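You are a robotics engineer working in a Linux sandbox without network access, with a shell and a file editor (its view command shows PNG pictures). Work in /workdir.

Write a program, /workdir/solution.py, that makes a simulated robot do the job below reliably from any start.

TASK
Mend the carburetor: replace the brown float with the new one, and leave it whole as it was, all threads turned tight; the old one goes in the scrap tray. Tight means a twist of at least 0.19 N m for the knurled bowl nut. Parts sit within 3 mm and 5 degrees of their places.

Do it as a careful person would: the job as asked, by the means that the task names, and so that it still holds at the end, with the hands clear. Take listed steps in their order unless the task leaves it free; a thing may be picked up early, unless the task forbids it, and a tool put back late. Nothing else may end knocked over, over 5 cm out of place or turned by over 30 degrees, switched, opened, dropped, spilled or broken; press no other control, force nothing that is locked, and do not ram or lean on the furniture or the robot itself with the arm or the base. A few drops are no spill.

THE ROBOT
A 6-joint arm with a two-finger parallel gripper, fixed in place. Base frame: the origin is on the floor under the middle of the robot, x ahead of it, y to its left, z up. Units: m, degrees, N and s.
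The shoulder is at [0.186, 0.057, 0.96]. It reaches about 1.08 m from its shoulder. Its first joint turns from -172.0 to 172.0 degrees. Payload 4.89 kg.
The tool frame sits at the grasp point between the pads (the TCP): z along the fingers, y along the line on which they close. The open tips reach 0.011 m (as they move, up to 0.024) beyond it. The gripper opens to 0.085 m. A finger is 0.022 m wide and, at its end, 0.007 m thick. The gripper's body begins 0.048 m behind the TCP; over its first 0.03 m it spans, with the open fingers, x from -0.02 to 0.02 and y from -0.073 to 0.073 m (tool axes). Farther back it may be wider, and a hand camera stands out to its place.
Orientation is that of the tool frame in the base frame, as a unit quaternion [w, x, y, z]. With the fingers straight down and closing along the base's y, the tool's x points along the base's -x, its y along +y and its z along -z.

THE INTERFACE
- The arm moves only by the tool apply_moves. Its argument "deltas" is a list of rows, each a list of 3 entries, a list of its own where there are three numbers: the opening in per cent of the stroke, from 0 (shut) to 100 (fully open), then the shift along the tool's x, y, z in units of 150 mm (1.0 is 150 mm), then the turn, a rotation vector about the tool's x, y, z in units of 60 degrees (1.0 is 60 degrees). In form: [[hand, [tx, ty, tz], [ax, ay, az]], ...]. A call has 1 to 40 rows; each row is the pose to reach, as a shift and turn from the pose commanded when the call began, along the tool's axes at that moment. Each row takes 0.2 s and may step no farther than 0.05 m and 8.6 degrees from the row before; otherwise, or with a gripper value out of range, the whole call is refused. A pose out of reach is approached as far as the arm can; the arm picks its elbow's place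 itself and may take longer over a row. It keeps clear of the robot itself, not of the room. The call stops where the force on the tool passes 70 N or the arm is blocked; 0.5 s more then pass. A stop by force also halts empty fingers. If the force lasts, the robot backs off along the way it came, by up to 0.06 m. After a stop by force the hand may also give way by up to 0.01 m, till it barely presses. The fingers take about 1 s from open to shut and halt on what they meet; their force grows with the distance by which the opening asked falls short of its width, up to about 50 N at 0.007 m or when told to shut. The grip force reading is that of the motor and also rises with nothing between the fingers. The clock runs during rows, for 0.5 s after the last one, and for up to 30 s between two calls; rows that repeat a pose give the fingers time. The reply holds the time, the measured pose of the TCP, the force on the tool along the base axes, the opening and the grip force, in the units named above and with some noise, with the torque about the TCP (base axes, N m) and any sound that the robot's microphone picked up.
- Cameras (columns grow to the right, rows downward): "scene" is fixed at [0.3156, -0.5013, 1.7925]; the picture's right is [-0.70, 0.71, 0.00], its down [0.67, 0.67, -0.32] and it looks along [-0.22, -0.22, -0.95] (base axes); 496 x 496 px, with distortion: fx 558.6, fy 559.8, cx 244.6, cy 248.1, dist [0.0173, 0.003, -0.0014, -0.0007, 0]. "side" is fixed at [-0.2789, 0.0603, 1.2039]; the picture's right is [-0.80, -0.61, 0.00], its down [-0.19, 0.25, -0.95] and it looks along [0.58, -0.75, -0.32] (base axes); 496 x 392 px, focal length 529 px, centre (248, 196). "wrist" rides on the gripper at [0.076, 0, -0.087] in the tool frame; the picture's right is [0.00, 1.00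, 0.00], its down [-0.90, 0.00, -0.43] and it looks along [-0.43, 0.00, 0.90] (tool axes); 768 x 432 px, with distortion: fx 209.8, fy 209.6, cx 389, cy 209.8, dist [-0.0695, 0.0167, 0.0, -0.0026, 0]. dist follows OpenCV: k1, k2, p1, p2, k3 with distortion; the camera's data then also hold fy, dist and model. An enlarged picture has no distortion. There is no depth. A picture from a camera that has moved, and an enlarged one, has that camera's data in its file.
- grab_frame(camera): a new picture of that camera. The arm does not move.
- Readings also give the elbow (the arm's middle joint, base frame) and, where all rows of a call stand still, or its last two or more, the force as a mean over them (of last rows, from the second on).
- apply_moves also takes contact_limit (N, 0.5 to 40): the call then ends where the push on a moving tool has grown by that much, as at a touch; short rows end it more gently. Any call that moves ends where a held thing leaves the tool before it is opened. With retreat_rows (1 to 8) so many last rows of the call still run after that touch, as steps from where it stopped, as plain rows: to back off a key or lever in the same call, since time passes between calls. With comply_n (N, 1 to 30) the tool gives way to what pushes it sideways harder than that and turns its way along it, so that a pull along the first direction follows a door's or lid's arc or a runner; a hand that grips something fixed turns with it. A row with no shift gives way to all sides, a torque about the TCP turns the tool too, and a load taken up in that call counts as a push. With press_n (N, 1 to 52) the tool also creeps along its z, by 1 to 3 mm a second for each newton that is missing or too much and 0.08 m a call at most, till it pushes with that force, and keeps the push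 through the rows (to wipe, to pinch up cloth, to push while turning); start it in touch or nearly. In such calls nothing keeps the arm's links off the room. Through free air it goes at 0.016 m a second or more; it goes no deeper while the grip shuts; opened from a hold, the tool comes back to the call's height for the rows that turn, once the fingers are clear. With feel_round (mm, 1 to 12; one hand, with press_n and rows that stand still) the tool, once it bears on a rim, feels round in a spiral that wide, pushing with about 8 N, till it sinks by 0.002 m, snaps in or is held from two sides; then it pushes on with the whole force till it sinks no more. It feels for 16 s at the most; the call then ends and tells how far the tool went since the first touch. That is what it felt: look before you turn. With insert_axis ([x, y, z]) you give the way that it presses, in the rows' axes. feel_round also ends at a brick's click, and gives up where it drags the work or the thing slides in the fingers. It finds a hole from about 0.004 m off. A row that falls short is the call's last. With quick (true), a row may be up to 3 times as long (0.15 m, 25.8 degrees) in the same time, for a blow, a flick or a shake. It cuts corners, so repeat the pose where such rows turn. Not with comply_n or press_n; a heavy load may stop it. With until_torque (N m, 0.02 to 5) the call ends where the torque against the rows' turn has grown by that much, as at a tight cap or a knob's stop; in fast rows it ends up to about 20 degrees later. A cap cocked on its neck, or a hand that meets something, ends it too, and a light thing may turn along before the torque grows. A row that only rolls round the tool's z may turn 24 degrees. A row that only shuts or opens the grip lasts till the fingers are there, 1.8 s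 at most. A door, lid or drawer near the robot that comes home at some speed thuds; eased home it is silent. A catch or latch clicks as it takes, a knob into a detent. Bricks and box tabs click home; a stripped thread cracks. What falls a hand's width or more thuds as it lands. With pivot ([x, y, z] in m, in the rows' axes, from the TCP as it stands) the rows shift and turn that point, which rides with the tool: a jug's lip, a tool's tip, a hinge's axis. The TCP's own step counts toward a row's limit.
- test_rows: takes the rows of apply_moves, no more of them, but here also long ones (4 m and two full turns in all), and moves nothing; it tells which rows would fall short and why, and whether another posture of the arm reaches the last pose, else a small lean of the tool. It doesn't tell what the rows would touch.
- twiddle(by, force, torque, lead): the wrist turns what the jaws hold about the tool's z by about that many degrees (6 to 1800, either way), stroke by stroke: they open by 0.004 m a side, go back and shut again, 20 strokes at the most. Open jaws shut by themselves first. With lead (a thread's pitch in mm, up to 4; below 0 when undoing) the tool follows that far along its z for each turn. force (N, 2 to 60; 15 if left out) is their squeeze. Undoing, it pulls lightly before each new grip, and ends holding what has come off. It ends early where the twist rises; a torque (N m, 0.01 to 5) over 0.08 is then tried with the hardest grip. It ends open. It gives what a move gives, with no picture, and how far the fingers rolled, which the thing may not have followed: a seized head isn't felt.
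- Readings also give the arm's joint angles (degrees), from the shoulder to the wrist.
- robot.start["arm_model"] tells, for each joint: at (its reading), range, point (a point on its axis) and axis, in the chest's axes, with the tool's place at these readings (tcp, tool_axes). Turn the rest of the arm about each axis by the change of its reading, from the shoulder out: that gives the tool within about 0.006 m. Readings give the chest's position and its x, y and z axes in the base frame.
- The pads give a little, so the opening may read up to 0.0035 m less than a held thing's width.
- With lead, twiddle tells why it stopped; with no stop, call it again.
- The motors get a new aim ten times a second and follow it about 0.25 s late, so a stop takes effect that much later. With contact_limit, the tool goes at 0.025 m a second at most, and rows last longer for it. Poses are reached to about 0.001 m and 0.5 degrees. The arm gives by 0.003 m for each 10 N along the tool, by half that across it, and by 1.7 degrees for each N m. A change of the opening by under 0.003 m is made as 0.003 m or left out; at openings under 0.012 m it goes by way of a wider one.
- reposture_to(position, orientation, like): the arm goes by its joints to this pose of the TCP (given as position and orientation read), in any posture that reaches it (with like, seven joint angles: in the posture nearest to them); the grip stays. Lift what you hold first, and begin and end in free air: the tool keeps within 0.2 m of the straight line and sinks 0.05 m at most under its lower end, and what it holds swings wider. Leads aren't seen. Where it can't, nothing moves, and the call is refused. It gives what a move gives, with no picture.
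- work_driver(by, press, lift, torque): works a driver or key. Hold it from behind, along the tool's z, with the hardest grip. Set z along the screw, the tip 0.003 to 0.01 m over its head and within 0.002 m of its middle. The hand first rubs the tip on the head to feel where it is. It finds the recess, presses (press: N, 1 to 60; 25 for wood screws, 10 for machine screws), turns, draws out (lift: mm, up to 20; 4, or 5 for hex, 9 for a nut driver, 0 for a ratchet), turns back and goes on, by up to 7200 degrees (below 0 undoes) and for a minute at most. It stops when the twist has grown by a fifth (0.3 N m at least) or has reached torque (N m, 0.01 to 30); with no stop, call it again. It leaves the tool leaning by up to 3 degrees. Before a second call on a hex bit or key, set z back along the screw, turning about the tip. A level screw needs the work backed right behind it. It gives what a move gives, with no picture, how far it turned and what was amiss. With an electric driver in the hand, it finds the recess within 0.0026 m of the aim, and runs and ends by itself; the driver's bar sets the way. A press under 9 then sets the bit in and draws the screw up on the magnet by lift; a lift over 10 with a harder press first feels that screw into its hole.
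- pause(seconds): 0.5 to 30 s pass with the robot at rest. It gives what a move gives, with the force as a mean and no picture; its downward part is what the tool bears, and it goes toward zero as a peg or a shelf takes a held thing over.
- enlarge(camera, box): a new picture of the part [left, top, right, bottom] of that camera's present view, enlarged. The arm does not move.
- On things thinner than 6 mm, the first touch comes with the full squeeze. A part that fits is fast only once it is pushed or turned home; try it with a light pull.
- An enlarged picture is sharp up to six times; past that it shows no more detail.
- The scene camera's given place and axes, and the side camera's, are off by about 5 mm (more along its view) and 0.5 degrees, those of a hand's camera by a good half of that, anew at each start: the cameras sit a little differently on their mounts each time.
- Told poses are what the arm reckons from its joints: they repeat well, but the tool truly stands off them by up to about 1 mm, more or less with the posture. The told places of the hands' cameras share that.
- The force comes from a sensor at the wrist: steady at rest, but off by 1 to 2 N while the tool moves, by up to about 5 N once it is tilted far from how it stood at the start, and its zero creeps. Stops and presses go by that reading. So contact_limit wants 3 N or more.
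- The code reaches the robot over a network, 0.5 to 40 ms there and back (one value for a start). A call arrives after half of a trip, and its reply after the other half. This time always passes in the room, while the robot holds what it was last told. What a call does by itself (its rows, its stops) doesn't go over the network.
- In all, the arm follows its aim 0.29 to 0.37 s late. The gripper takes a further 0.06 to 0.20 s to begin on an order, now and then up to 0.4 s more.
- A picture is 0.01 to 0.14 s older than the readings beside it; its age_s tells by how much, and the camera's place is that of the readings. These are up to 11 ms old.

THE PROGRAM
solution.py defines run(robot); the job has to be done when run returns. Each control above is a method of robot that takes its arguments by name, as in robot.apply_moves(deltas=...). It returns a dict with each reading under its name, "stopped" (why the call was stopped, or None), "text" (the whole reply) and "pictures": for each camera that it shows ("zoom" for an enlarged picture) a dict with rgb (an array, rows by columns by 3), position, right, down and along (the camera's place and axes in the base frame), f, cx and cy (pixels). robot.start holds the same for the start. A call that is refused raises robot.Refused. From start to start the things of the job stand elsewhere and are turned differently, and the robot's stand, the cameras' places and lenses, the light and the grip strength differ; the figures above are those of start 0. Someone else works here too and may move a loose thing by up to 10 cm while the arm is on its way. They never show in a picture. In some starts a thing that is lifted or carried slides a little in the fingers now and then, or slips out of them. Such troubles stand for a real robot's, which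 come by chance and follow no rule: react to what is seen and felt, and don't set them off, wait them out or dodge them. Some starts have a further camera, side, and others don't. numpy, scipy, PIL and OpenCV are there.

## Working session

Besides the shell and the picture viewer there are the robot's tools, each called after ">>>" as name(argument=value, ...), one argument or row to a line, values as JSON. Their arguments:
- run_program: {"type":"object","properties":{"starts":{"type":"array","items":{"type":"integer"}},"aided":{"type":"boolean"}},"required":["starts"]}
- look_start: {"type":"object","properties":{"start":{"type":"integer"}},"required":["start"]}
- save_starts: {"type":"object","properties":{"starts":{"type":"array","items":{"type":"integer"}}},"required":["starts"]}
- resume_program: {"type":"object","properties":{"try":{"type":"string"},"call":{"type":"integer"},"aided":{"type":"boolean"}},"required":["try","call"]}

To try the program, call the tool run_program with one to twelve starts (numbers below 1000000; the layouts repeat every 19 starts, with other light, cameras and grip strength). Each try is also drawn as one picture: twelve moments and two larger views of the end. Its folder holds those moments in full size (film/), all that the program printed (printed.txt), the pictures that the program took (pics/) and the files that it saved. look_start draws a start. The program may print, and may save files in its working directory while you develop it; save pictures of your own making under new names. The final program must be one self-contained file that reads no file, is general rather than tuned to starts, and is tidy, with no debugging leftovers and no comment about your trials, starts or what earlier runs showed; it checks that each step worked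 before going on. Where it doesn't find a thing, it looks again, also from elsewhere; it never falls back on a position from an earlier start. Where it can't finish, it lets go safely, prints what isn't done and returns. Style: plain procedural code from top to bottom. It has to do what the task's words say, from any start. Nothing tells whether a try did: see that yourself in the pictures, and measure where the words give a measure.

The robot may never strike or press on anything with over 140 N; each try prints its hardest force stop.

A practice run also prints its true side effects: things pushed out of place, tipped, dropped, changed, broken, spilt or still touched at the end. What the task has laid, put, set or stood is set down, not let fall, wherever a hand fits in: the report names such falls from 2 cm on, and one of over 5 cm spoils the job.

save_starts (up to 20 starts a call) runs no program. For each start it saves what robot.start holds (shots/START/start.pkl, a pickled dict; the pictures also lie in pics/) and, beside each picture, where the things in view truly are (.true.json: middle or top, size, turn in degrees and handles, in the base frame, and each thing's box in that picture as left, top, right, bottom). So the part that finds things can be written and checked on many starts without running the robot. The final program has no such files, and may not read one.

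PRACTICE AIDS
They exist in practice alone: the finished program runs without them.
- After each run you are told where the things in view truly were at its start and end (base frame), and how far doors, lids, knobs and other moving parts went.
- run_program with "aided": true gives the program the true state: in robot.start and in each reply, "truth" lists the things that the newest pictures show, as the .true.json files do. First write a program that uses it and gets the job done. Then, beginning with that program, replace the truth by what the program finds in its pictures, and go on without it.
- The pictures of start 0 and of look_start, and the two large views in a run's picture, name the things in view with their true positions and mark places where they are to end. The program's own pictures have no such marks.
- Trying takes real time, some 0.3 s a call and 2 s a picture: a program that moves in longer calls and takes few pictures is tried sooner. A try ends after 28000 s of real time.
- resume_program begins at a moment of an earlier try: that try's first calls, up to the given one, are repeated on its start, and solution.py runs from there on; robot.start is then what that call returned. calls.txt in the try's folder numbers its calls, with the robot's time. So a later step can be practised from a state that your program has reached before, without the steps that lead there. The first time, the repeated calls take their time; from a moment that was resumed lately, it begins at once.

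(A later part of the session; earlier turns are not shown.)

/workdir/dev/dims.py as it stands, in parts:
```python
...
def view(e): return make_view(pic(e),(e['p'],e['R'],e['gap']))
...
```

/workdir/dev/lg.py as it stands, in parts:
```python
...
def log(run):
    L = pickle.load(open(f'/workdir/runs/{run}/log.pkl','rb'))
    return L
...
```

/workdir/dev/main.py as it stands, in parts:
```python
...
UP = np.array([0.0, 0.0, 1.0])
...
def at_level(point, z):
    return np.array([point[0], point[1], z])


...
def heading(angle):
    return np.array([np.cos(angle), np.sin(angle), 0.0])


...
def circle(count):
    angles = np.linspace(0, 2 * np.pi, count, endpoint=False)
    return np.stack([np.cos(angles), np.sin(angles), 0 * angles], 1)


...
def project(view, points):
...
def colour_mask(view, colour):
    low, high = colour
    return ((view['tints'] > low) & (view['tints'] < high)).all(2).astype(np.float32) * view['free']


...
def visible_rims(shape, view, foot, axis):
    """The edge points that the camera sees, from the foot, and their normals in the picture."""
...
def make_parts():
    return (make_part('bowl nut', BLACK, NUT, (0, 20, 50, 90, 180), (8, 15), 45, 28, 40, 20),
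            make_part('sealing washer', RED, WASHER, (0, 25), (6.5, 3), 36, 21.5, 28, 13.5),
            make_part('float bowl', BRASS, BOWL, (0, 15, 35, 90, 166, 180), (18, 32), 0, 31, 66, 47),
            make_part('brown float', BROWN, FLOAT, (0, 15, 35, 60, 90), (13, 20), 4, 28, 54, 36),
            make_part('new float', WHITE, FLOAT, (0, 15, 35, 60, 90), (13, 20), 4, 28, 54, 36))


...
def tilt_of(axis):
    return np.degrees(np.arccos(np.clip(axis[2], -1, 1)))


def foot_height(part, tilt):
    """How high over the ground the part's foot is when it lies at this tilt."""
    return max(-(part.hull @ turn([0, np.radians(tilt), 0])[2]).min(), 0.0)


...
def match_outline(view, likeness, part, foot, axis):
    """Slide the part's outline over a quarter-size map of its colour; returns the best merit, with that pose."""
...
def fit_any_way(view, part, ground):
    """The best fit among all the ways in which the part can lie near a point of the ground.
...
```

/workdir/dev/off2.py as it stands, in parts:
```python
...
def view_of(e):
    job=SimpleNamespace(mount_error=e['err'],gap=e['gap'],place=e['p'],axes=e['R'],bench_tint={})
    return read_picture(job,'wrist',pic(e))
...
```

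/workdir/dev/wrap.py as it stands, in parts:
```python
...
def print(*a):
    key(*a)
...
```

```bash
cd /workdir && sed -n 800,1180p dev/main.py
```

```text
    part.place, part.axis = found.foot, UP if tilt_of(found.axis) < TIPPED else found.axis
    middle, ground = found.foot + part.axis * 0.75 * part.height, ground_under(part)
    if on_stud(job, ground) and abs(part.axis[2]) == 1:
        line = middle - view['origin']
        slide = (job.deck - found.foot)[:2] @ line[:2] / (line[:2] @ line[:2])
        part.place = at_level(job.deck, found.foot[2] + slide * line[2])
    elif ground[2] < job.bench + 0.008:
        floor = job.bench + (TRAY_FLOOR if job.tray and in_tray(job, ground, 0) else 0)
        part.place = along_sight(view, found.foot, middle, found.foot[2] + floor - ground[2])
    return True


def look_at_part(job, part, foot, axis, margin):
    return look_closely(job, 'wrist', foot + axis * part.height / 2, part.radius + part.height / 4 + margin)


def measure(job, part, across):
    """Measure the part anew near its place; returns the fit, or None where it is not there."""
    view = look_at_part(job, part, part.place, part.axis, across + 0.002)
    found = fit(part.shape, view, part.place, across, 0.012, part.axis)
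    coloured = tilt_of(part.axis) > TIPPED or has_colour(view, part, found.foot)
    return found if coloured and accept(job, part, view, found) else None


def upright_grips(part):
    return hand_poses(part.place + UP * part.height / 2, np.array([0, 0, part.hold - part.height / 2]))


def turning_grips(part):
    """Grips on a tipped part by which it can be swung onto its foot or, if upside down, onto its side.

    The hand leans toward the part's top when it takes it and the other way when it sets it down, with
    the fingers just clear of the ground both times; `upward` is what then points up, in the tool frame.
    Grips that do not swing the part serve to take it where there is more room.
    """
    tilt, waist = tilt_of(part.axis), part.place + part.axis * part.waist
    due = tilt if tilt < 120 else tilt - 90
    ways = np.radians(range(0, 360, 15)) if tilt == 180 else [np.arctan2(part.axis[1], part.axis[0])]
    swings = [(share * swing, swing) for share in (0.4, 0.5, 0.6) for swing in (due, min(due, 80))] + [(0, 0), (20, 0)]
    hull, hand = part.place + part.hull @ frame_of(part.axis).T, hand_points(2 * part.radius)
    for way, side, (lean, swing) in itertools.product(ways, (1, -1), swings):
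        yaw = (np.degrees(way - bearing(waist)) + 90 * side + 270) % 360 - 180
        axes = tool_axes(waist, yaw, side * lean)
        upward = UP * np.cos(np.radians(swing)) + heading(way) * np.sin(np.radians(swing))
        place = waist - 0.012 * axes[:, 2]
        for up in (UP, upward):
            place = place + up * max((hull @ up).min() + MM - ((place + hand @ axes.T) @ up).min(), 0)
        shallow = max((waist - place) @ axes[:, 2] - 0.018, 0)
        camera_dip = max((lean if side > 0 else swing - lean) - 38, 0)
        awkward = 0.02 * abs(yaw) + 0.3 * camera_dip + 0.1 * (due - swing) + 8 * (due - swing > 30)
        if abs(yaw) < 150:
            yield SimpleNamespace(place=place, axes=axes, upward=upward @ axes, point=waist, cost=shallow + awkward * MM)


def inspect(job, part, ground):
    """Go over a point of the ground and tell whether the part lies there."""
    part.place, part.axis = ground, UP
    if not hover(job, upright_grips(part), part.opening, without=part):
        return False
    note_bench(job, look(job, 'wrist'))
    view = look_at_part(job, part, ground, UP, 0.012)
    found = fit_any_way(view, part, ground)
    return has_colour(view, part, found.foot, found.axis) and accept(job, part, view, found)


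def find(job, part):
    """Find the part: where it was last, else wherever a view shows something like it, else on the stud."""
    last, tried = None if part.place is None else ground_under(part), []
    rise(job)
    move(job, opening=part.opening)
    if last is not None and inspect(job, part, last):
        return
    for view in search_views(job, job.deck if last is None else last):
        for guess in spot_part(job, view, part, last) + [job.deck + UP * part.seat] * (last is not None):
            if all(apart(guess, other) > 0.005 for other in tried):
                tried.append(guess)
                if inspect(job, part, guess):
                    return
    raise Stuck(f'the {part.name} was not found')


def twiddle(job, **how):
    """Turn the nut stroke by stroke; returns the robot's report."""
    reply = job.robot.twiddle(**how)
    note(job, reply)
    trust_readings(job)
    job.opening, job.nut.place = job.gap, at_level(job.deck, job.place[2] - job.nut.hold)
    return reply['text']


def fingers_round_nut(job):
    """Measure how high the nut is on the stud, and bring the open fingers square round it."""
    move(job, at_level(job.deck, job.aim_place[2]), tool_axes(job.deck), job.nut.opening)
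    if not measure(job, job.nut, 0.005) or not on_stud(job, job.nut.place):
        raise Stuck('the bowl nut is not on the stud')
    move(job, job.nut.place + UP * job.nut.hold, touch=6)


def unscrew(job):
    """Turn the nut, which lies between the open fingers, off the stud; it ends in the grip."""
    for _ in range(8):
        if 'come off' in twiddle(job, by=-720, lead=-1, force=30, torque=1):
            return
        fingers_round_nut(job)
    raise Stuck('the bowl nut does not come off')


def grip(job, part, pose):
    """Lower the hand round the part, which it is over, and shut it; tell whether the part is held."""
    seen, upright = part.place, tilt_of(part.axis) < TIPPED
    tips_on_ground = upright and part.height < 0.006 and not on_stud(job, seen)
    lower(job, pose.place - UP * 0.004 * tips_on_ground)
    if job.place[2] > pose.place[2] + 0.006 or not measure(job, part, 0.005) or apart(part.place, seen) > 0.003:
        return False
    screwed = upright and part is job.nut and on_stud(job, seen)
    if screwed:
        unscrew(job)
    move(job, opening=part.squeeze)
    found = part.squeeze + 0.0015 < job.gap < 2 * part.radius + 0.003 and measure(job, part, 0.006)
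    if not found:
        move(job, opening=part.opening)
        return False
    job.held = SimpleNamespace(part=part, offset=(part.place - job.place) @ job.axes, axis=part.axis @ job.axes,
                               seen=(found.foot - job.place) @ job.axes, upward=UP @ job.axes if upright else pose.upward)
    return not screwed or rise(job) and move(job, axes=tool_axes(job.deck))


def take(job, part):
    """Grip the part where it has just been measured, shunning grips that have failed; tell whether it is held."""
    poses = list(upright_grips(part) if tilt_of(part.axis) < TIPPED else turning_grips(part))
    for pose, failed in itertools.product(poses, part.failed_grips):
        pose.cost += 0.006 * (np.linalg.norm(pose.axes - failed.axes) < 0.5 and apart(pose.point, failed.point) < 0.01)
    pose = hover(job, poses, part.opening, without=part)
    if pose and not grip(job, part, pose):
        part.failed_grips.append(pose)
    return bool(job.held)


def lose(job):
    """Note that the held part has slipped out, and let it come to rest."""
    if job.held:
        part, job.held = job.held.part, None
        print(f'The {part.name} slipped out of the fingers.')
        over_stud = apart(job.place, job.deck) < 0.015
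        part.place, part.axis = job.deck + UP * part.seat if over_stud else at_level(job.place, job.bench), UP
        job.robot.pause(seconds=2)


def check_hold(job):
    """Measure how the held part lies in the fingers now; tell whether it is still there."""
    held = job.held
    if not held:
        return False
    part, foot, axis = held.part, job.place + job.axes @ held.seen, job.axes @ held.axis
    if job.gap < part.squeeze + 0.0015:
        lose(job)
        return False
    found = fit(part.shape, look_at_part(job, part, foot, axis, 0.008), foot, 0.007, 0.008, axis)
    slide = (found.foot - foot) @ job.axes
    sight = unit(held.seen - job.lenses['wrist']['origin'])
    if found.quality > 0.4 and np.linalg.norm(np.cross(slide, sight)) > 0.5 * MM:
        held.offset, held.seen = held.offset + slide, held.seen + slide
    return True


# ---------------------------------------------------------------- setting a part down

def carry(job, places, gap):
    """Bring the held part over one of these places, the earlier the better, the way up that it is to lie.

    Returns the hand's pose, with the point at which the part's foot is to be, or None where that failed.
    """
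    held, poses = job.held, []
    if not held:
        return None
    lean, tilt = lean_of(held.upward), np.degrees(np.arccos(np.clip(held.axis @ held.upward, -1, 1)))
    sideways = tilt > 45 or abs(lean) > 33
    for rank, place in enumerate(places):
        for pose in hand_poses(place + UP * foot_height(held.part, tilt), held.offset, [lean], 90 * sideways):
            pose.cost += 0.002 * rank
            poses.append(pose)
    pose = hover(job, poses, gap)
    return pose if check_hold(job) else None


def set_down(job, foot, axes, gap, tolerance):
    """Lower the held part onto a place, and let go if it has come to rest at that height; tell if so."""
    held = job.held
    place = foot - axes @ held.offset
    if apart(place, job.aim_place) > 0.4 * MM:
        move(job, at_level(place, job.aim_place[2]))
    if not job.held or lower(job, place - UP * 0.008) or not job.held:
        return False
    if job.place[2] > place[2] + tolerance and not check_hold(job):
        return False
    if job.place[2] + axes[2] @ held.offset > foot[2] + tolerance:
        return False
    held.part.place, held.part.axis, job.held = foot, axes @ held.axis, None
    move(job, opening=gap)
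    return True


def parking_places(job):
    """Bare places on the bench, the roomiest and handiest first."""
    points = map_points(job, 0)
    room = cv2.distanceTransform(np.uint8(bench_heights(job) == 0) & cv2.dilate(job.bare, disc(CELL)), cv2.DIST_L2, 5)
    merit = np.minimum(room * CELL, 0.065) - 0.1 * abs(apart(points, job.deck) - 0.12)
    merit[apart(points, SWING_AXIS) > apart(job.deck, SWING_AXIS) - 0.02] -= 0.03
    return itertools.islice(best_places(job, merit, 0.02, 0.05), 12)


def park(job):
    """Set the held part on a bare place of the bench; tell whether that worked."""
    part = job.held.part
    for _ in range(6):
        pose = carry(job, parking_places(job), part.opening)
        if pose:
            done = set_down(job, pose.point, pose.axes, part.opening, 0.005)
            job.bare[apart(map_points(job, 0), pose.point) < part.radius] = 0
            if done:
                return True
    return False


def find_tray(job):
    """Find the tray, and measure it from right above."""
    for view in search_views(job, job.tray.place if job.tray else job.deck):
        job.tray = spot_tray(job, view)
        if job.tray and apart(job.tray.place, job.place) > 0.03:
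            hover(job, hand_poses(job.tray.place, np.zeros(3)), job.gap)
            view = look(job, 'wrist')
            note_bench(job, view)
            job.tray = spot_tray(job, view)
        if job.tray:
            return
    raise Stuck('the scrap tray was not found')


def scrap(job):
    """Set the held part in the scrap tray; tell whether that worked."""
    gap = 2 * job.held.part.radius + 0.007
    pose = carry(job, [job.tray.place], gap)
    return bool(pose) and set_down(job, pose.point, pose.axes, gap, 0.005)


def thread_on(job):
    """Lower the held part over the stud onto its seat, trying round about where it catches; tell if that worked."""
    part = job.held.part
    pose = carry(job, [job.deck + UP * part.seat], part.opening)
    if not pose:
        return False
    for attempt, nudge in enumerate([0, 0, 0.8, 0.8, 0.8, 1.3, 1.3, 1.3, 1.3, 1.8, 1.8, 1.8, 1.8, 1.8]):
        if set_down(job, pose.point + nudge * MM * heading(2.4 * attempt), pose.axes, part.opening, 0.003):
            return True
        trust_readings(job, 1.0 if attempt == 0 else 0.0)
        if not job.held or not move(job, job.aim_place + UP * 0.004, pose.axes):
            break
    return False


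# ---------------------------------------------------------------- the steps of the job

def is_parked(job, part):
    return not on_stud(job, part.place) and part.place[2] < job.bench + 0.02


def is_scrapped(job, part):
    find_tray(job)
    return in_tray(job, part.place, 0.015) and part.place[2] < job.bench + TRAY_FLOOR + 0.003


def is_seated(job, part):
    return on_stud(job, part.place) and part.place[2] < job.deck[2] + part.seat + 0.0025


def transfer(job, part, put, is_there):
    """Take a part and put it somewhere, until a look shows that it has been set down there.

    A part that lies tipped, or that could not be put there, is first set down on the bench.
    """
    was_put = False
    for _ in range(16):
        find(job, part)
        upright = tilt_of(part.axis) < TIPPED
        if upright and is_there(job, part) and (was_put or put is park):
            return
        was_put = take(job, part) and upright and put(job)
        if job.held and not park(job) and job.held:
            raise Stuck(f'there is no room to set the {part.name} down')
    raise Stuck(f'the {part.name} did not get to its place')


def screw_on(job):
    """Run the nut down its thread until it bears on the washer."""
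    fingers_round_nut(job)
    for _ in range(14):
        resisted = 'rose' in twiddle(job, by=540, lead=1, force=20, torque=0.25)
        fingers_round_nut(job)
        if resisted and job.nut.place[2] < job.deck[2] + NUT_HOME + 0.002:
            return
        if resisted:
            twiddle(job, by=-270, lead=-1, force=30, torque=1)
            fingers_round_nut(job)
    raise Stuck('the bowl nut does not run down its thread')


def tighten(job):
    """Turn the nut on in small steps with the hardest grip until the wrist feels the twist aimed at."""
    greatest = 0.0
    for _ in range(3):
        move(job, axes=tool_axes(job.deck, 30))
        untwisted = np.mean([job.robot.pause(seconds=0.5)['moment'][2] for _ in range(4)])
        move(job, opening=0)
        for _ in range(25):
            move(job, axes=turn(-UP * np.radians(2)) @ job.aim_axes)
            greatest = max(greatest, job.twist - untwisted)
            if greatest > AIMED_TWIST:
                break
        move(job, opening=job.nut.opening)
        if greatest > AIMED_TWIST:
            return
    if greatest < TIGHT + 0.03:
        raise Stuck(f'the bowl nut took a twist of only {greatest:.2f} N m')


def withdraw(job):
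    """Set down what is still held, and take the open hand away from the work."""
    if job.held and not park(job) and job.held:
        lower(job, at_level(job.aim_place, job.bench))
    move(job, opening=max(job.opening, job.gap + 0.008) if job.gap < 0.07 else STROKE)
    job.held = None
    if job.deck is not None:
        next(wrist_views(job, job.deck), None)


def begin(robot):
    job = SimpleNamespace(robot=robot, held=None, deck=None, bench=None, tray=None, bench_tint={},
                          mount_error=np.zeros(6), bare=np.zeros((CELLS, CELLS), np.uint8),
                          carburetor=make_carburetor(), opening=STROKE)
    note(job, robot.start)
    job.aim_place, job.aim_axes = job.place, job.axes
    job.lenses = {camera: make_view(robot.start['pictures'][camera]) for camera in ('scene', 'wrist')}
    wrist = job.lenses['wrist']
    wrist.update(origin=(wrist['origin'] - job.place) @ job.axes, axes=wrist['axes'] @ job.axes)
    return job


def run(robot):
    job = begin(robot)
    nut, washer, bowl, old_float, new_float = make_parts()
    job.nut = nut
    left = ['open the carburetor', 'scrap the brown float', 'fit the new float', 'close the carburetor',
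            'tighten the bowl nut']
    try:
        first = survey(job)
        job.tray = spot_tray(job, first)
        new_float.place = next(iter(spot_part(job, first, new_float)), None)
        for part in (nut, washer, bowl, old_float):
            part.place = job.deck + UP * (NUT_HOME if part is nut else part.seat)

        for part in (nut, washer, bowl):
            transfer(job, part, park, is_parked)
        left.pop(0)
        transfer(job, old_float, scrap, is_scrapped)
        left.pop(0)
        transfer(job, new_float, thread_on, is_seated)
        left.pop(0)
        for part in (bowl, washer, nut):
            transfer(job, part, thread_on, is_seated)
        screw_on(job)
        left.pop(0)
        tighten(job)
        print('The carburetor is mended.')
    except (Stuck, robot.Refused) as trouble:
        print(f'Stopped: {trouble}. Not done: {", ".join(left)}.')
    withdraw(job)
```

```bash
cd /workdir && (time python dev/off4.py nut 017_start10 017_start15 018_start13 018_start3 018_start8 018_start9 019_start3 019_start6 019_start8 019_start9 > /tmp/nut.txt 2>&1 &  time python dev/off4.py "float bowl" 018_start13 018_start3 018_start8 018_start9 019_start3 019_start6 019_start8 019_start9 > /tmp/bowl.txt 2>&1; wait); cat /tmp/nut.txt /tmp/bowl.txt | cut -c1-150
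```

```text
   017_start10 15 bowl nut z 0.854 0 -> 0 q 0.92 True [ 0.4 -0.7  1.3] | next 42 q 0.58  2.5s
   017_start10 23 bowl nut z 0.747 0 -> 0 q 0.81 True [-0.3 -0.2  3.2] | next 20 q 0.57  2.6s
   017_start10 70 bowl nut z 0.747 0 -> 0 q 0.77 True [-0.3 -0.2  2.9] | next 20 q 0.54  2.5s
   017_start10 77 bowl nut z 0.747 180 -> 180 q 0.78 True [-0.  -0.4  2.7] | next 0 q 0.69  2.3s
   017_start10 91 bowl nut z 0.854 180 -> 180 q 0.79 True [-0.1 -0.4  2.2] | next 0 q 0.77  2.2s
   017_start15 13 bowl nut z 0.854 0 -> 0 q 0.92 True [0.2 0.3 0.3] | next 44 q 0.56  2.3s
   017_start15 21 bowl nut z 0.747 0 -> 0 q 0.77 True [0.4 0.2 1.9] | next 22 q 0.55  1.8s
   017_start15 75 bowl nut z 0.747 0 -> 0 q 0.82 True [-0.2  0.2  2.5] | next 22 q 0.60  2.2s
   017_start15 79 bowl nut z 0.753 90 -> 90 q 0.65 True [ 0.3  0.3 -2.4] | next 90 q 0.59  2.6s
   017_start15 82 bowl nut z 0.753 90 -> 91 q 0.70 True [-0.5  0.8  0.6] | next 91 q 0.51  2.0s
   017_start15 101 bowl nut z 0.753 90 -> 91 q 0.70 True [-0.   0.5 -0.9] | next 51 q 0.42  2.3s
   018_start13 13 bowl nut z 0.854 0 -> 0 q 0.92 True [-0.5 -0.9  1.9] | next 41 q 0.57  2.7s
   018_start13 21 bowl nut z 0.747 0 -> 0 q 0.75 True [-0.1 -0.6  3.7] | next 21 q 0.58  2.5s
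   018_start13 44 bowl nut z 0.747 0 -> 0 q 0.76 True [-0.3 -0.7  4.3] | next 21 q 0.55  1.7s
   018_start3 15 bowl nut z 0.854 0 -> 0 q 0.91 True [0.  0.3 1.3] | next 25 q 0.58  1.7s
   018_start3 23 bowl nut z 0.747 0 -> 0 q 0.83 True [-0.6  0.2  2.5] | next 18 q 0.59  1.7s
   018_start3 46 bowl nut z 0.747 0 -> 0 q 0.81 True [-0.4  0.1  2.7] | next 18 q 0.59  1.6s
XX 018_start3 50 bowl nut z 0.753 90 -> 180 q 0.39 True [ 1.7 -4.7  3. ] | next 87 q 0.54  1.7s
XX 018_start3 52 bowl nut z 0.753 90 -> 180 q 0.37 True [  3.4   3.3 -16.5] | next 89 q 0.55  1.7s
   018_start3 54 bowl nut z 0.753 90 -> 91 q 0.65 True [ 0.4 -0.2  0.4] | next 49 q 0.54  1.7s
   018_start8 13 bowl nut z 0.854 0 -> 0 q 0.92 True [-0.  -0.3 -0.2] | next 180 q 0.54  2.1s
   018_start8 21 bowl nut z 0.747 0 -> 0 q 0.80 True [-1.  -0.1  0.5] | next 21 q 0.55  2.3s
   018_start8 44 bowl nut z 0.747 0 -> 0 q 0.77 True [-1.1  0.   0.3] | next 21 q 0.56  1.8s
   018_start8 48 bowl nut z 0.747 180 -> 180 q 0.80 True [-0.7 -0.3  1.4] | next 1 q 0.70  1.6s
   018_start8 50 bowl nut z 0.747 180 -> 180 q 0.78 True [-0.7 -0.7  1.3] | next 1 q 0.68  1.7s
   018_start8 52 bowl nut z 0.747 180 -> 180 q 0.76 True [-0.7 -0.3  0.2] | next 0 q 0.64  1.7s
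   018_start9 13 bowl nut z 0.854 0 -> 0 q 0.89 True [0.1 0.4 0.3] | next 43 q 0.59  2.6s
   018_start9 21 bowl nut z 0.747 0 -> 0 q 0.79 True [-0.9  0.7  2.5] | next 42 q 0.49  2.9s
   018_start9 44 bowl nut z 0.747 0 -> 0 q 0.79 True [-1.   0.7  1.9] | next 20 q 0.58  3.0s
   018_start9 48 bowl nut z 0.747 180 -> 180 q 0.77 True [-0.4  0.6  1.6] | next 0 q 0.66  2.1s
   018_start9 50 bowl nut z 0.747 180 -> 180 q 0.79 True [-0.3  0.6  1.4] | next 0 q 0.67  1.7s
   018_start9 52 bowl nut z 0.747 180 -> 180 q 0.76 True [-0.1  0.9  1. ] | next 13 q 0.66  1.7s
   019_start3 15 bowl nut z 0.854 0 -> 0 q 0.90 True [-0.1  0.   1. ] | next 23 q 0.58  2.0s
   019_start3 22 bowl nut z 0.747 0 -> 0 q 0.80 True [-0.1  0.   2.4] | next 18 q 0.60  2.2s
   019_start3 38 bowl nut z 0.747 0 -> 0 q 0.80 True [0.3 0.1 1.4] | next 19 q 0.56  1.6s
   019_start3 42 bowl nut z 0.753 90 -> 89 q 0.76 True [0.  0.9 0.3] | next 49 q 0.44  1.4s
   019_start3 45 bowl nut z 0.753 90 -> 90 q 0.68 True [ 0.2  0.5 -0.3] | next 49 q 0.43  1.4s
   019_start3 50 bowl nut z 0.747 0 -> 0 q 0.82 True [-0.1  0.7  2.7] | next 38 q 0.49  1.6s
   019_start6 13 bowl nut z 0.854 0 -> 0 q 0.91 True [0.3 0.3 0.6] | next 25 q 0.57  2.7s
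   019_start6 21 bowl nut z 0.747 0 -> 0 q 0.79 True [0.3 0.9 2. ] | next 22 q 0.58  1.7s
   019_start6 37 bowl nut z 0.747 0 -> 0 q 0.80 True [0.4 1.3 2.7] | next 21 q 0.60  1.7s
   019_start6 41 bowl nut z 0.747 0 -> 0 q 0.73 True [0.9 0.7 3. ] | next 19 q 0.58  1.7s
   019_start6 82 bowl nut z 0.747 0 -> 0 q 0.71 True [0.5 0.1 2.8] | next 180 q 0.44  1.9s
   019_start6 86 bowl nut z 0.747 0 -> 0 q 0.79 True [0.6 0.2 2.4] | next 40 q 0.49  1.7s
   019_start8 13 bowl nut z 0.854 0 -> 0 q 0.92 True [-0.4 -0.2  0. ] | next 180 q 0.57  1.8s
   019_start8 21 bowl nut z 0.747 0 -> 0 q 0.77 True [-1.4  0.2  2.3] | next 22 q 0.55  2.4s
   019_start8 37 bowl nut z 0.747 0 -> 0 q 0.76 True [-1.1  0.   2. ] | next 21 q 0.53  2.3s
   019_start8 41 bowl nut z 0.753 90 -> 92 q 0.73 True [-0.2  0.1 -0.8] | next 50 q 0.47  1.6s
   019_start8 44 bowl nut z 0.753 90 -> 90 q 0.64 True [-0.5 -0.3  0.2] | next 50 q 0.45  2.4s
   019_start8 49 bowl nut z 0.747 0 -> 0 q 0.83 True [-0.7  0.4  2.3] | next 18 q 0.56  2.6s
   019_start8 63 bowl nut z 0.747 0 -> 0 q 0.88 True [-0.3  0.3  0.1] | next 43 q 0.50  2.6s
   019_start8 67 bowl nut z 0.753 90 -> 91 q 0.66 True [-0.4 -0.3 -1.2] | next 89 q 0.54  2.1s
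   019_start8 72 bowl nut z 0.753 90 -> 91 q 0.71 True [-0.5  0.3 -0.7] | next 49 q 0.41  2.1s
   019_start8 75 bowl nut z 0.753 90 -> 91 q 0.69 True [-0.3  0.  -1.4] | next 89 q 0.61  2.7s
   019_start8 80 bowl nut z 0.747 0 -> 0 q 0.84 True [-1.4 -0.1  2.6] | next 41 q 0.48  2.4s
   019_start9 13 bowl nut z 0.854 0 -> 0 q 0.91 True [-0.3  0.4  0. ] | next 42 q 0.58  2.8s
   019_start9 21 bowl nut z 0.747 0 -> 0 q 0.81 True [-1.1  0.3  1.9] | next 42 q 0.48  1.7s
   019_start9 37 bowl nut z 0.747 0 -> 0 q 0.79 True [-1.2  0.5  2.1] | next 21 q 0.58  2.1s
   019_start9 41 bowl nut z 0.747 180 -> 180 q 0.78 True [-1.  -0.1  1.4] | next 0 q 0.68  1.6s
   019_start9 46 bowl nut z 0.753 90 -> 89 q 0.77 True [-0.   0.4 -1.1] | next 46 q 0.48  2.1s
   019_start9 49 bowl nut z 0.753 90 -> 91 q 0.71 True [-0.   0.7 -1. ] | next 19 q 0.47  2.3s
   019_start9 54 bowl nut z 0.747 0 -> 0 q 0.79 True [-1.1  0.   1.8] | next 20 q 0.58  1.9s
   019_start9 88 bowl nut z 0.747 0 -> 0 q 0.79 True [-1.  -0.1  1.8] | next 20 q 0.53  2.0s
   019_start9 92 bowl nut z 0.753 90 -> 89 q 0.75 True [ 0.1  0.4 -1.4] | next 89 q 0.61  1.1s
   019_start9 97 bowl nut z 0.747 0 -> 0 q 0.78 True [-0.9  0.1  1.9] | next 20 q 0.55  1.6s
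   018_start13 30 float bowl z 0.826 0 -> 0 q 0.78 True [-0.2 -1.1  1.3] | next 180 q 0.32  5.9s
   018_start13 35 float bowl z 0.758 0 -> 0 q 0.88 True [-0.1 -1.   1.4] | next 35 q 0.36  5.5s
   018_start13 48 float bowl z 0.758 0 -> 0 q 0.87 True [ 0.5 -1.   1.5] | next 180 q 0.33  5.5s
XX 018_start13 52 float bowl z 0.766 90 -> 180 q 0.12 True [  5.   -4.2 -21.3] | next 93 q 0.31  5.7s
   018_start13 54 float bowl z 0.766 90 -> 90 q 0.80 True [ 1.4 -0.1 -0.4] | next 89 q 0.48  5.1s
   018_start13 56 float bowl z 0.766 90 -> 90 q 0.83 True [ 0.4 -1.1  0.3] | next 90 q 0.42  5.1s
   018_start3 32 float bowl z 0.826 0 -> 0 q 0.77 True [0.1 0.4 1. ] | next 32 q 0.36  5.2s
   018_start3 37 float bowl z 0.758 0 -> 0 q 0.89 True [-0.2  0.3  0.7] | next 180 q 0.33  5.2s
   018_start3 56 float bowl z 0.758 0 -> 0 q 0.90 True [-0.3  0.3  0.6] | next 34 q 0.31  5.1s
   018_start3 60 float bowl z 0.758 180 -> 180 q 0.79 True [0.1 0.2 0.5] | next 19 q 0.39  4.7s
   018_start3 62 float bowl z 0.758 180 -> 180 q 0.79 True [-0.2  0.3  0.6] | next 19 q 0.39  5.8s
   018_start3 64 float bowl z 0.758 180 -> 180 q 0.77 True [-0.1  0.   0.5] | next 15 q 0.33  4.6s
   018_start8 30 float bowl z 0.826 0 -> 0 q 0.79 True [-0.3 -0.6 -0.4] | next 166 q 0.33  4.2s
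   018_start8 35 float bowl z 0.758 0 -> 0 q 0.88 True [-0.5 -0.3 -0.4] | next 35 q 0.34  5.2s
   018_start8 54 float bowl z 0.758 0 -> 0 q 0.88 True [-0.8 -0.1 -0.7] | next 34 q 0.34  4.3s
   018_start8 58 float bowl z 0.758 180 -> 180 q 0.82 True [-0.7 -0.4 -0.7] | next 14 q 0.34  4.9s
   018_start8 60 float bowl z 0.758 180 -> 180 q 0.80 True [-0.5 -0.3 -0.7] | next 18 q 0.40  6.2s
   018_start8 62 float bowl z 0.758 180 -> 180 q 0.84 True [-0.7 -0.3 -0.8] | next 19 q 0.36  5.8s
   018_start9 30 float bowl z 0.826 0 -> 0 q 0.83 True [ 0.   0.2 -0. ] | next 91 q 0.33  4.5s
   018_start9 35 float bowl z 0.758 0 -> 0 q 0.88 True [0.  0.3 0. ] | next 34 q 0.37  4.8s
   018_start9 54 float bowl z 0.758 0 -> 0 q 0.86 True [0.  0.2 0.1] | next 32 q 0.32  6.2s
   018_start9 58 float bowl z 0.766 90 -> 90 q 0.81 True [ 0.8 -0.2 -1.5] | next 90 q 0.43  6.2s
   018_start9 60 float bowl z 0.766 90 -> 90 q 0.82 True [ 0.6  0.3 -1.5] | next 90 q 0.44  5.6s
   018_start9 62 float bowl z 0.766 90 -> 90 q 0.73 True [ 0.3 -0.5 -1.4] | next 89 q 0.40  4.9s
   019_start3 31 float bowl z 0.826 0 -> 0 q 0.77 True [-0.1  0.1  0.7] | next 33 q 0.32  4.1s
   019_start3 36 float bowl z 0.758 0 -> 0 q 0.88 True [-0.1  0.4  0.6] | next 34 q 0.33  4.1s
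   019_start3 52 float bowl z 0.758 0 -> 0 q 0.88 True [-0.2  0.6  0.4] | next 35 q 0.35  4.0s
   019_start3 59 float bowl z 0.758 0 -> 0 q 0.86 True [-0.1  0.1  0.7] | next 35 q 0.35  4.0s
   019_start6 30 float bowl z 0.826 0 -> 0 q 0.79 True [0.1 0.4 0.1] | next 33 q 0.35  3.8s
   019_start6 35 float bowl z 0.758 0 -> 0 q 0.86 True [ 0.3 -0.   0.1] | next 35 q 0.35  3.6s
   019_start6 43 float bowl z 0.758 0 -> 0 q 0.86 True [0.5 0.3 0.1] | next 33 q 0.31  3.6s
   019_start6 47 float bowl z 0.758 180 -> 180 q 0.81 True [0.7 0.3 0.1] | next 17 q 0.29  3.6s
   019_start6 52 float bowl z 0.766 90 -> 90 q 0.83 True [-0.5  0.  -1.2] | next 91 q 0.24  4.1s
   019_start6 55 float bowl z 0.766 90 -> 93 q 0.53 True [  0.8  -7.7 -18.2] | next 88 q 0.43  6.0s
   019_start6 58 float bowl z 0.766 90 -> 92 q 0.59 True [  0.7  -9.5 -22.6] | next 89 q 0.39  5.7s
   019_start6 61 float bowl z 0.766 90 -> 90 q 0.78 True [ 0.1 -0.3 -1.3] | next 92 q 0.40  5.8s
   019_start6 66 float bowl z 0.758 0 -> 0 q 0.88 True [0.6 0.3 0.1] | next 34 q 0.32  5.8s
   019_start8 30 float bowl z 0.826 0 -> 0 q 0.77 True [-0.2 -0.3 -0.3] | next 91 q 0.31  6.3s
   019_start8 35 float bowl z 0.758 0 -> 0 q 0.88 True [-0.1 -0.2 -0.4] | next 34 q 0.30  5.9s
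   019_start8 51 float bowl z 0.758 0 -> 0 q 0.87 True [-0.  -0.3 -0.5] | next 33 q 0.28  5.8s
   019_start8 55 float bowl z 0.758 0 -> 0 q 0.85 True [-0.3  0.1 -0.4] | next 34 q 0.33  4.4s
   019_start9 30 float bowl z 0.826 0 -> 0 q 0.81 True [-0.2  0.3 -0. ] | next 32 q 0.37  4.4s
   019_start9 35 float bowl z 0.758 0 -> 0 q 0.88 True [-0.2  0.6  0. ] | next 35 q 0.34  5.5s
   019_start9 56 float bowl z 0.758 0 -> 0 q 0.88 True [ 0.1  0.7 -0.1] | next 34 q 0.32  5.3s
   019_start9 60 float bowl z 0.758 180 -> 180 q 0.82 True [-0.7 -0.1 -0.5] | next 17 q 0.38  6.0s
   019_start9 65 float bowl z 0.765 90 -> 90 q 0.80 True [-0.1 -0.1 -0.8] | next 88 q 0.34  5.9s
   019_start9 70 float bowl z 0.766 90 -> 90 q 0.84 True [-0.4 -0.3 -1.3] | next 90 q 0.40  5.3s
   019_start9 75 float bowl z 0.758 0 -> 0 q 0.88 True [-0.1  0.2  0. ] | next 32 q 0.29  4.1s
real	2m18.166s
user	2m15.853s
sys	0m0.653s

real	4m5.742s
user	6m19.335s
sys	0m2.540s
```

```bash
cd /workdir && cat dev/off2.py | head -40; cat dev/lg.py | head -40; cat > dev/off5.py <<'E'
import sys, time; sys.path.insert(0,'/workdir/dev')
from lg import log
import main
from main import *
from off2 import view_of
nut,washer,bowl,old,new=parts=make_parts()
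NAMES={'bowl nut':'knurled bowl nut','sealing washer':'red sealing washer'}
FITS=[]
_fit=main.fit
def spy(shape,view,foot,a,d,axis=UP):
    r=_fit(shape,view,foot,a,d,axis); FITS.append((foot,axis,r)); return r
main.fit=spy
ims=[]
for spec in sys.argv[1:]:
    run,i=spec.split(':'); e=log(run)[int(i)]
    part=[p for p in parts if e['tag'].endswith(p.name)][0]; t=[t for t in e['truth'] if t['name']==NAMES.get(part.name,part.name)][0]
    c=np.array(t['centre']); v=view_of(e)
    ground=at_level(c+[0.003,-0.002,0],0.7405 if c[2]<0.78 else c[2]-part.height/2)
    FITS.clear(); f=fit_any_way(v,part,ground)
    print(spec,{k:t[k] for k in t if k not in('box','name')})
    for foot,axis,r in FITS:
        if r.quality>0.3 and tilt_of(axis)>60: print('   start t%.0f h%.0f'%(tilt_of(axis),np.degrees(np.arctan2(axis[1],axis[0]))),((foot+axis*part.height/2-c)*1000).round(1),'-> t%.0f h%.0f q %.2f'%(tilt_of(r.axis),np.degrees(np.arctan2(r.axis[1],r.axis[0])),r.quality),((r.foot+r.axis*part.height/2-c)*1000).round(1))
    im=v['rgb'].copy(); pts,_=visible_rims(part.shape,v,f.foot,f.axis)
    for p in project(v,f.foot+pts): cv2.circle(im,tuple(np.int32(p)),1,(255,255,0),-1)
    m=np.uint8(colour_mask(v,part.colour)*255)
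    ims.append(np.hstack([im,np.dstack([m]*3)]))
cv2.imwrite('/tmp/m1.png',np.vstack(ims)[...,::-1])
E
python dev/off5.py 018_start3:50 018_start13:52 019_start6:55
```

```text
import sys, time; sys.path.insert(0,'/workdir/dev')
from lg import log, pic, sheet
from main import *
np.set_printoptions(precision=3, suppress=True, linewidth=200)
def view_of(e):
    job=SimpleNamespace(mount_error=e['err'],gap=e['gap'],place=e['p'],axes=e['R'],bench_tint={})
    return read_picture(job,'wrist',pic(e))
def draw(view,shape,f):
    im=view['rgb'].copy(); pts,_=visible_rims(shape,view,f.foot,f.axis)
    for x,y in project(view,f.foot+pts): cv2.circle(im,(int(round(x)),int(round(y))),1,(255,255,0),-1)
    return im
if __name__=='__main__':
    nut=make_parts()[0]
    shape=make_shape([NUT],NUT,[NUT[1:3],NUT[3:5]])
    items=[]
    for run,ids in (('017_start10',(70,71,77,78,79)),('017_start15',(79,82))):
        L=log(run)
        for i in ids:
            e=L[i]; v=view_of(e); t=[t for t in e['truth'] if t['name']=='knurled bowl nut'][0]
            c=np.array(t['centre'])+[0.002,-0.002,0]; res=[]; t0=time.time()
            for tilt in (0,180,50,90):
                for a in (range(0,360,30) if tilt%180 else [0]):
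                    ax=np.cos(np.radians(tilt))*UP+np.sin(np.radians(tilt))*heading(np.radians(a))
                    foot=c-ax*0.0075; foot[2]=0.7405-(nut.hull@frame_of(ax)[2]).min()
                    f=fit(shape,v,foot,0.008,0.008,ax,10 if tilt%180 else 0)
                    res.append((f.quality,f.hits,tilt,a,f,1000*(f.foot[2]+(nut.hull@frame_of(f.axis)[2]).min()-0.74)))
            res.sort(key=lambda r:-r[0])
            print(run,i,t['tilt'],t.get('yaw'),'%.1fs'%(time.time()-t0))
            for r in res[:5]: print('   q %.2f hits %.0f tilt %d a %d'%r[:4], r[4].axis, 'dz %.1f'%r[5])
            items.append((draw(v,shape,res[0][4]),f'{run} {i}'))
    sheet(items,'/tmp/m1.png',2,768)
import pickle, cv2, numpy as np, sys
np.set_printoptions(precision=4, suppress=True, linewidth=200)
def log(run):
    L = pickle.load(open(f'/workdir/runs/{run}/log.pkl','rb'))
    return L
def pic(e):
    p = dict(e['meta']); p['rgb'] = cv2.imdecode(np.frombuffer(e['png'],np.uint8),1)[:,:,::-1].copy()
    for k in ('position','right','down','along','dist'):
        if k in p: p[k]=np.array(p[k],float)
    return p
def sheet(items, out, cols, size):
    ims=[]
    for im,lab in items:
        im=np.ascontiguousarray(im[:,:,::-1]); h,w=im.shape[:2]; s=size/w
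        im=cv2.resize(im,(size,round(h*s)),interpolation=cv2.INTER_AREA if s<1 else cv2.INTER_CUBIC)
        cv2.putText(im,lab,(3,14),0,0.45,(0,255,255),1); ims.append(im)
    rows=[]
    for i in range(0,len(ims),cols):
        r=ims[i:i+cols]; H=max(x.shape[0] for x in r)
        c=np.zeros((H,size*cols,3),np.uint8)
        for j,x in enumerate(r): c[:x.shape[0],j*size:(j+1)*size]=x
        rows.append(c)
    cv2.imwrite(out,np.vstack(rows))
if __name__=='__main__':
    import re
    items=[]
    for run in sys.argv[4:]:
        for i,e in enumerate(log(run)):
            if re.search(sys.argv[3], e['tag']): items.append((pic(e)['rgb'], f"{run} {i} {e['tag']} {e['gap']}"))
    sheet(items,'/tmp/m1.png',int(sys.argv[1]),int(sys.argv[2])); print(len(items))
018_start3:50 {'centre': [0.605, 0.003, 0.753], 'size': [0.025, 0.025, 0.015], 'yaw': -173.0, 'tilt': 90, 'foot_top_z': [0.738, 0.768]}
   start t90 h-90 [ 1.3 -0.7 -1. ] -> t88 h-88 q 0.53 [ 2.2 -0.1 -5.6]
   start t90 h83 [ 0.5 -1.9 -1.1] -> t87 h85 q 0.39 [ 1.8 -4.2 -4.5]
   start t90 h90 [ 0.5 -1.5 -1.3] -> t89 h93 q 0.40 [ 0.  -4.9  3.4]
   start t90 h-98 [ 2.  -1.4 -0.8] -> t89 h-95 q 0.39 [ 2.1 -1.2 -1.3]
   start t180 h-90 [ 3.7 -3.  -4.7] -> t180 h-90 q 0.39 [ 1.7 -4.7  3. ]
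   start t88 h-88 [ 2.2 -0.1 -5.6] -> t87 h-86 q 0.54 [ 1.  -0.  -0.9]
018_start13:52 {'centre': [0.695, -0.1, 0.766], 'size': [0.052, 0.052, 0.036], 'yaw': 21.0, 'tilt': 90, 'foot_top_z': [0.73, 0.802]}
   start t89 h-74 [  2.5  -3.9 -12.4] -> t90 h-73 q 0.31 [ 1.9 -2.9 -6.8]
   start t92 h106 [  2.3   0.1 -13.8] -> t93 h106 q 0.31 [  2.5   0.1 -13.4]
019_start6:55 {'centre': [0.098, -0.778, 0.766], 'size': [0.052, 0.052, 0.036], 'yaw': -86.0, 'tilt': 90, 'foot_top_z': [0.736, 0.796]}
   start t90 h-0 [ 4.5  0.6 -0.1] -> t92 h3 q 0.44 [ 0.9 -2.4 -6. ]
   start t90 h180 [ 0.7  1.  -0.4] -> t89 h-179 q 0.41 [ -2.   -1.7 -12. ]
   start t92 h3 [ 0.9 -2.4 -6. ] -> t93 h4 q 0.53 [  0.8  -7.7 -18.2]
   start t89 h-179 [ -2.   -1.7 -12. ] -> t88 h-179 q 0.43 [-1.6 -2.  -4.9]
```

View /tmp/m1.png

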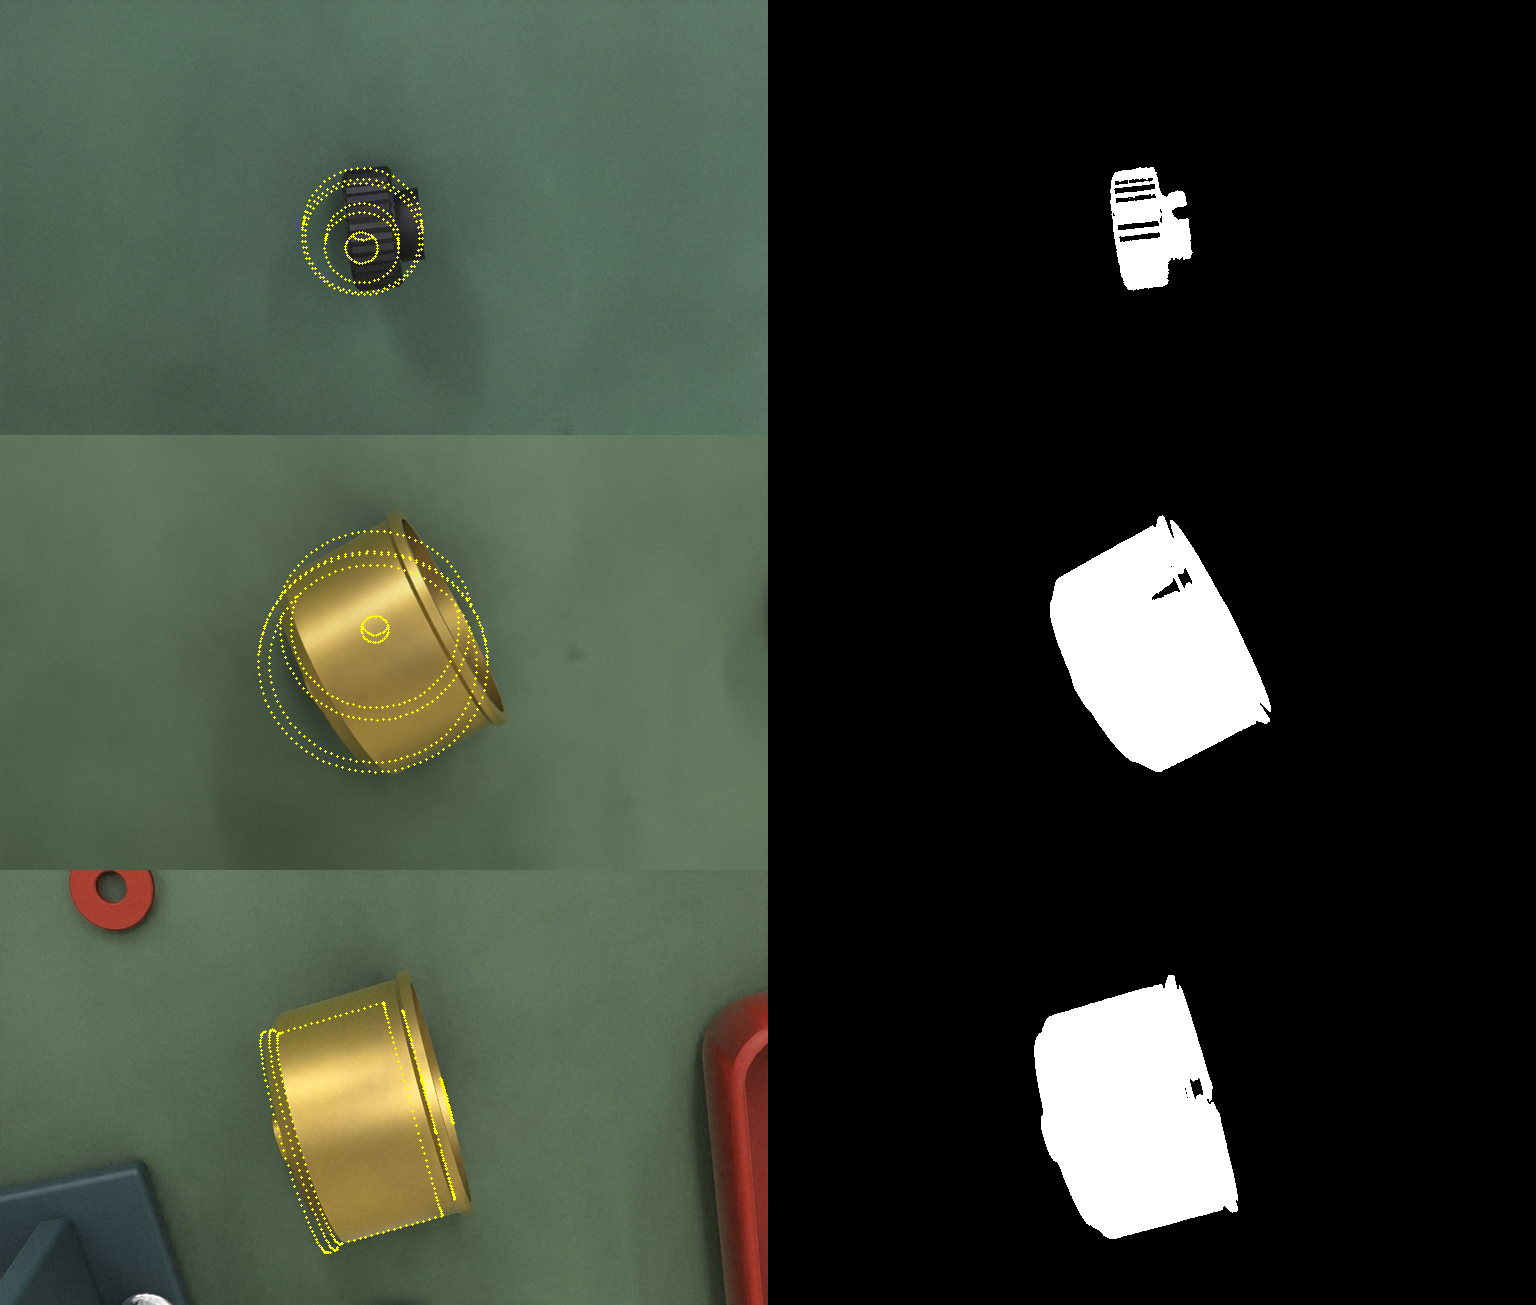

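```bash
cd /workdir && sed -i 's/if r.quality>0.3 and tilt_of(axis)>60/if 60<tilt_of(axis)<120/' dev/off5.py && python dev/off5.py 018_start13:52 019_start6:55 019_start6:58; cat > /tmp/t.py <<'E'
import sys, time; sys.path.insert(0,'/workdir/dev')
from lg import log
from main import *
from off2 import view_of
nut,washer,bowl,old,new=parts=make_parts()
for spec in ('018_start13:52','019_start6:55'):
    run,i=spec.split(':'); e=log(run)[int(i)]; part=bowl
    t=[t for t in e['truth'] if t['name']==part.name][0]; c=np.array(t['centre']); view=view_of(e)
    ground=at_level(c,0.7405)
    likeness = 2 * colour_mask(view, part.colour) - view['free']
    likeness = cv2.resize(likeness, None, fx=0.25, fy=0.25, interpolation=cv2.INTER_AREA)
    out=[]
    for a in range(0,360,5):
        axis=heading(np.radians(a)); foot=at_level(ground - axis * part.waist, ground[2] + foot_height(part, 90))
        out.append((round(match_outline(view,likeness,part,foot,axis)[0]),a))
    print(spec,sorted(out)[::-1][:14], (likeness>0).sum())
E
python /tmp/t.py
```

```text
018_start13:52 {'centre': [0.695, -0.1, 0.766], 'size': [0.052, 0.052, 0.036], 'yaw': 21.0, 'tilt': 90, 'foot_top_z': [0.73, 0.802]}
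   start t90 h-75 [ 0.3 -1.1 -0.8] -> t89 h-74 q 0.29 [  2.5  -3.9 -12.4]
   start t90 h83 [ 0.2  0.7 -0.4] -> t92 h83 q 0.13 [ 5.  -3.3 -9.3]
   start t90 h105 [-0.9  3.3 -0.7] -> t92 h106 q 0.29 [  2.3   0.1 -13.8]
   start t90 h-98 [-1.1 -2.1 -0.9] -> t89 h-97 q 0.15 [ 3.2 -2.3 -5.5]
   start t89 h-74 [  2.5  -3.9 -12.4] -> t90 h-73 q 0.31 [ 1.9 -2.9 -6.8]
   start t92 h106 [  2.3   0.1 -13.8] -> t93 h106 q 0.31 [  2.5   0.1 -13.4]
019_start6:55 {'centre': [0.098, -0.778, 0.766], 'size': [0.052, 0.052, 0.036], 'yaw': -86.0, 'tilt': 90, 'foot_top_z': [0.736, 0.796]}
   start t90 h-8 [ 2.5  1.  -0.2] -> t92 h-7 q 0.24 [ 0.7 -3.  -5.2]
   start t90 h-0 [ 4.5  0.6 -0.1] -> t92 h3 q 0.44 [ 0.9 -2.4 -6. ]
   start t90 h172 [ 0.2  1.3 -0.3] -> t90 h173 q 0.23 [-1.  -0.4 -6.3]
   start t90 h180 [ 0.7  1.  -0.4] -> t89 h-179 q 0.41 [ -2.   -1.7 -12. ]
   start t92 h3 [ 0.9 -2.4 -6. ] -> t93 h4 q 0.53 [  0.8  -7.7 -18.2]
   start t89 h-179 [ -2.   -1.7 -12. ] -> t88 h-179 q 0.43 [-1.6 -2.  -4.9]
   start t92 h-7 [ 0.7 -3.  -5.2] -> t92 h-6 q 0.21 [ 0.8 -3.4 -9.3]
   start t90 h173 [-1.  -0.4 -6.3] -> t90 h173 q 0.23 [ -2.1  -3.5 -12.5]
019_start6:58 {'centre': [0.098, -0.778, 0.766], 'size': [0.052, 0.052, 0.036], 'yaw': -86.0, 'tilt': 90, 'foot_top_z': [0.736, 0.796]}
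   start t90 h-8 [ 2.9  0.8 -0.1] -> t92 h-7 q 0.24 [ 0.3 -2.9 -9.2]
   start t90 h-0 [ 4.1  0.5 -0. ] -> t92 h3 q 0.45 [  0.7  -4.4 -10.8]
   start t90 h172 [-0.1  1.2 -0.2] -> t90 h173 q 0.27 [-1.  -0.2 -6. ]
   start t90 h180 [ 0.4  0.9 -0.3] -> t89 h-180 q 0.37 [ -2.1  -2.3 -11.9]
   start t92 h3 [  0.7  -4.4 -10.8] -> t92 h4 q 0.59 [  0.7  -9.5 -22.6]
   start t89 h-180 [ -2.1  -2.3 -11.9] -> t89 h-179 q 0.39 [ -2.1  -2.2 -11.9]
   start t90 h173 [-1.  -0.2 -6. ] -> t90 h173 q 0.27 [-1.  -0.2 -5.8]
   start t92 h-7 [ 0.3 -2.9 -9.2] -> t92 h-8 q 0.24 [ 0.4 -2.4 -8.2]
018_start13:52 [(1952, 285), (1950, 290), (1906, 295), (1855, 280), (1834, 300), (1820, 105), (1802, 110), (1783, 100), (1774, 115), (1761, 275), (1732, 305), (1731, 120), (1722, 95), (1677, 270)] 2186
019_start6:55 [(2098, 180), (2078, 185), (2018, 190), (2006, 175), (1922, 195), (1922, 0), (1903, 355), (1890, 170), (1890, 5), (1856, 10), (1852, 350), (1822, 200), (1801, 165), (1795, 15)] 2357
```

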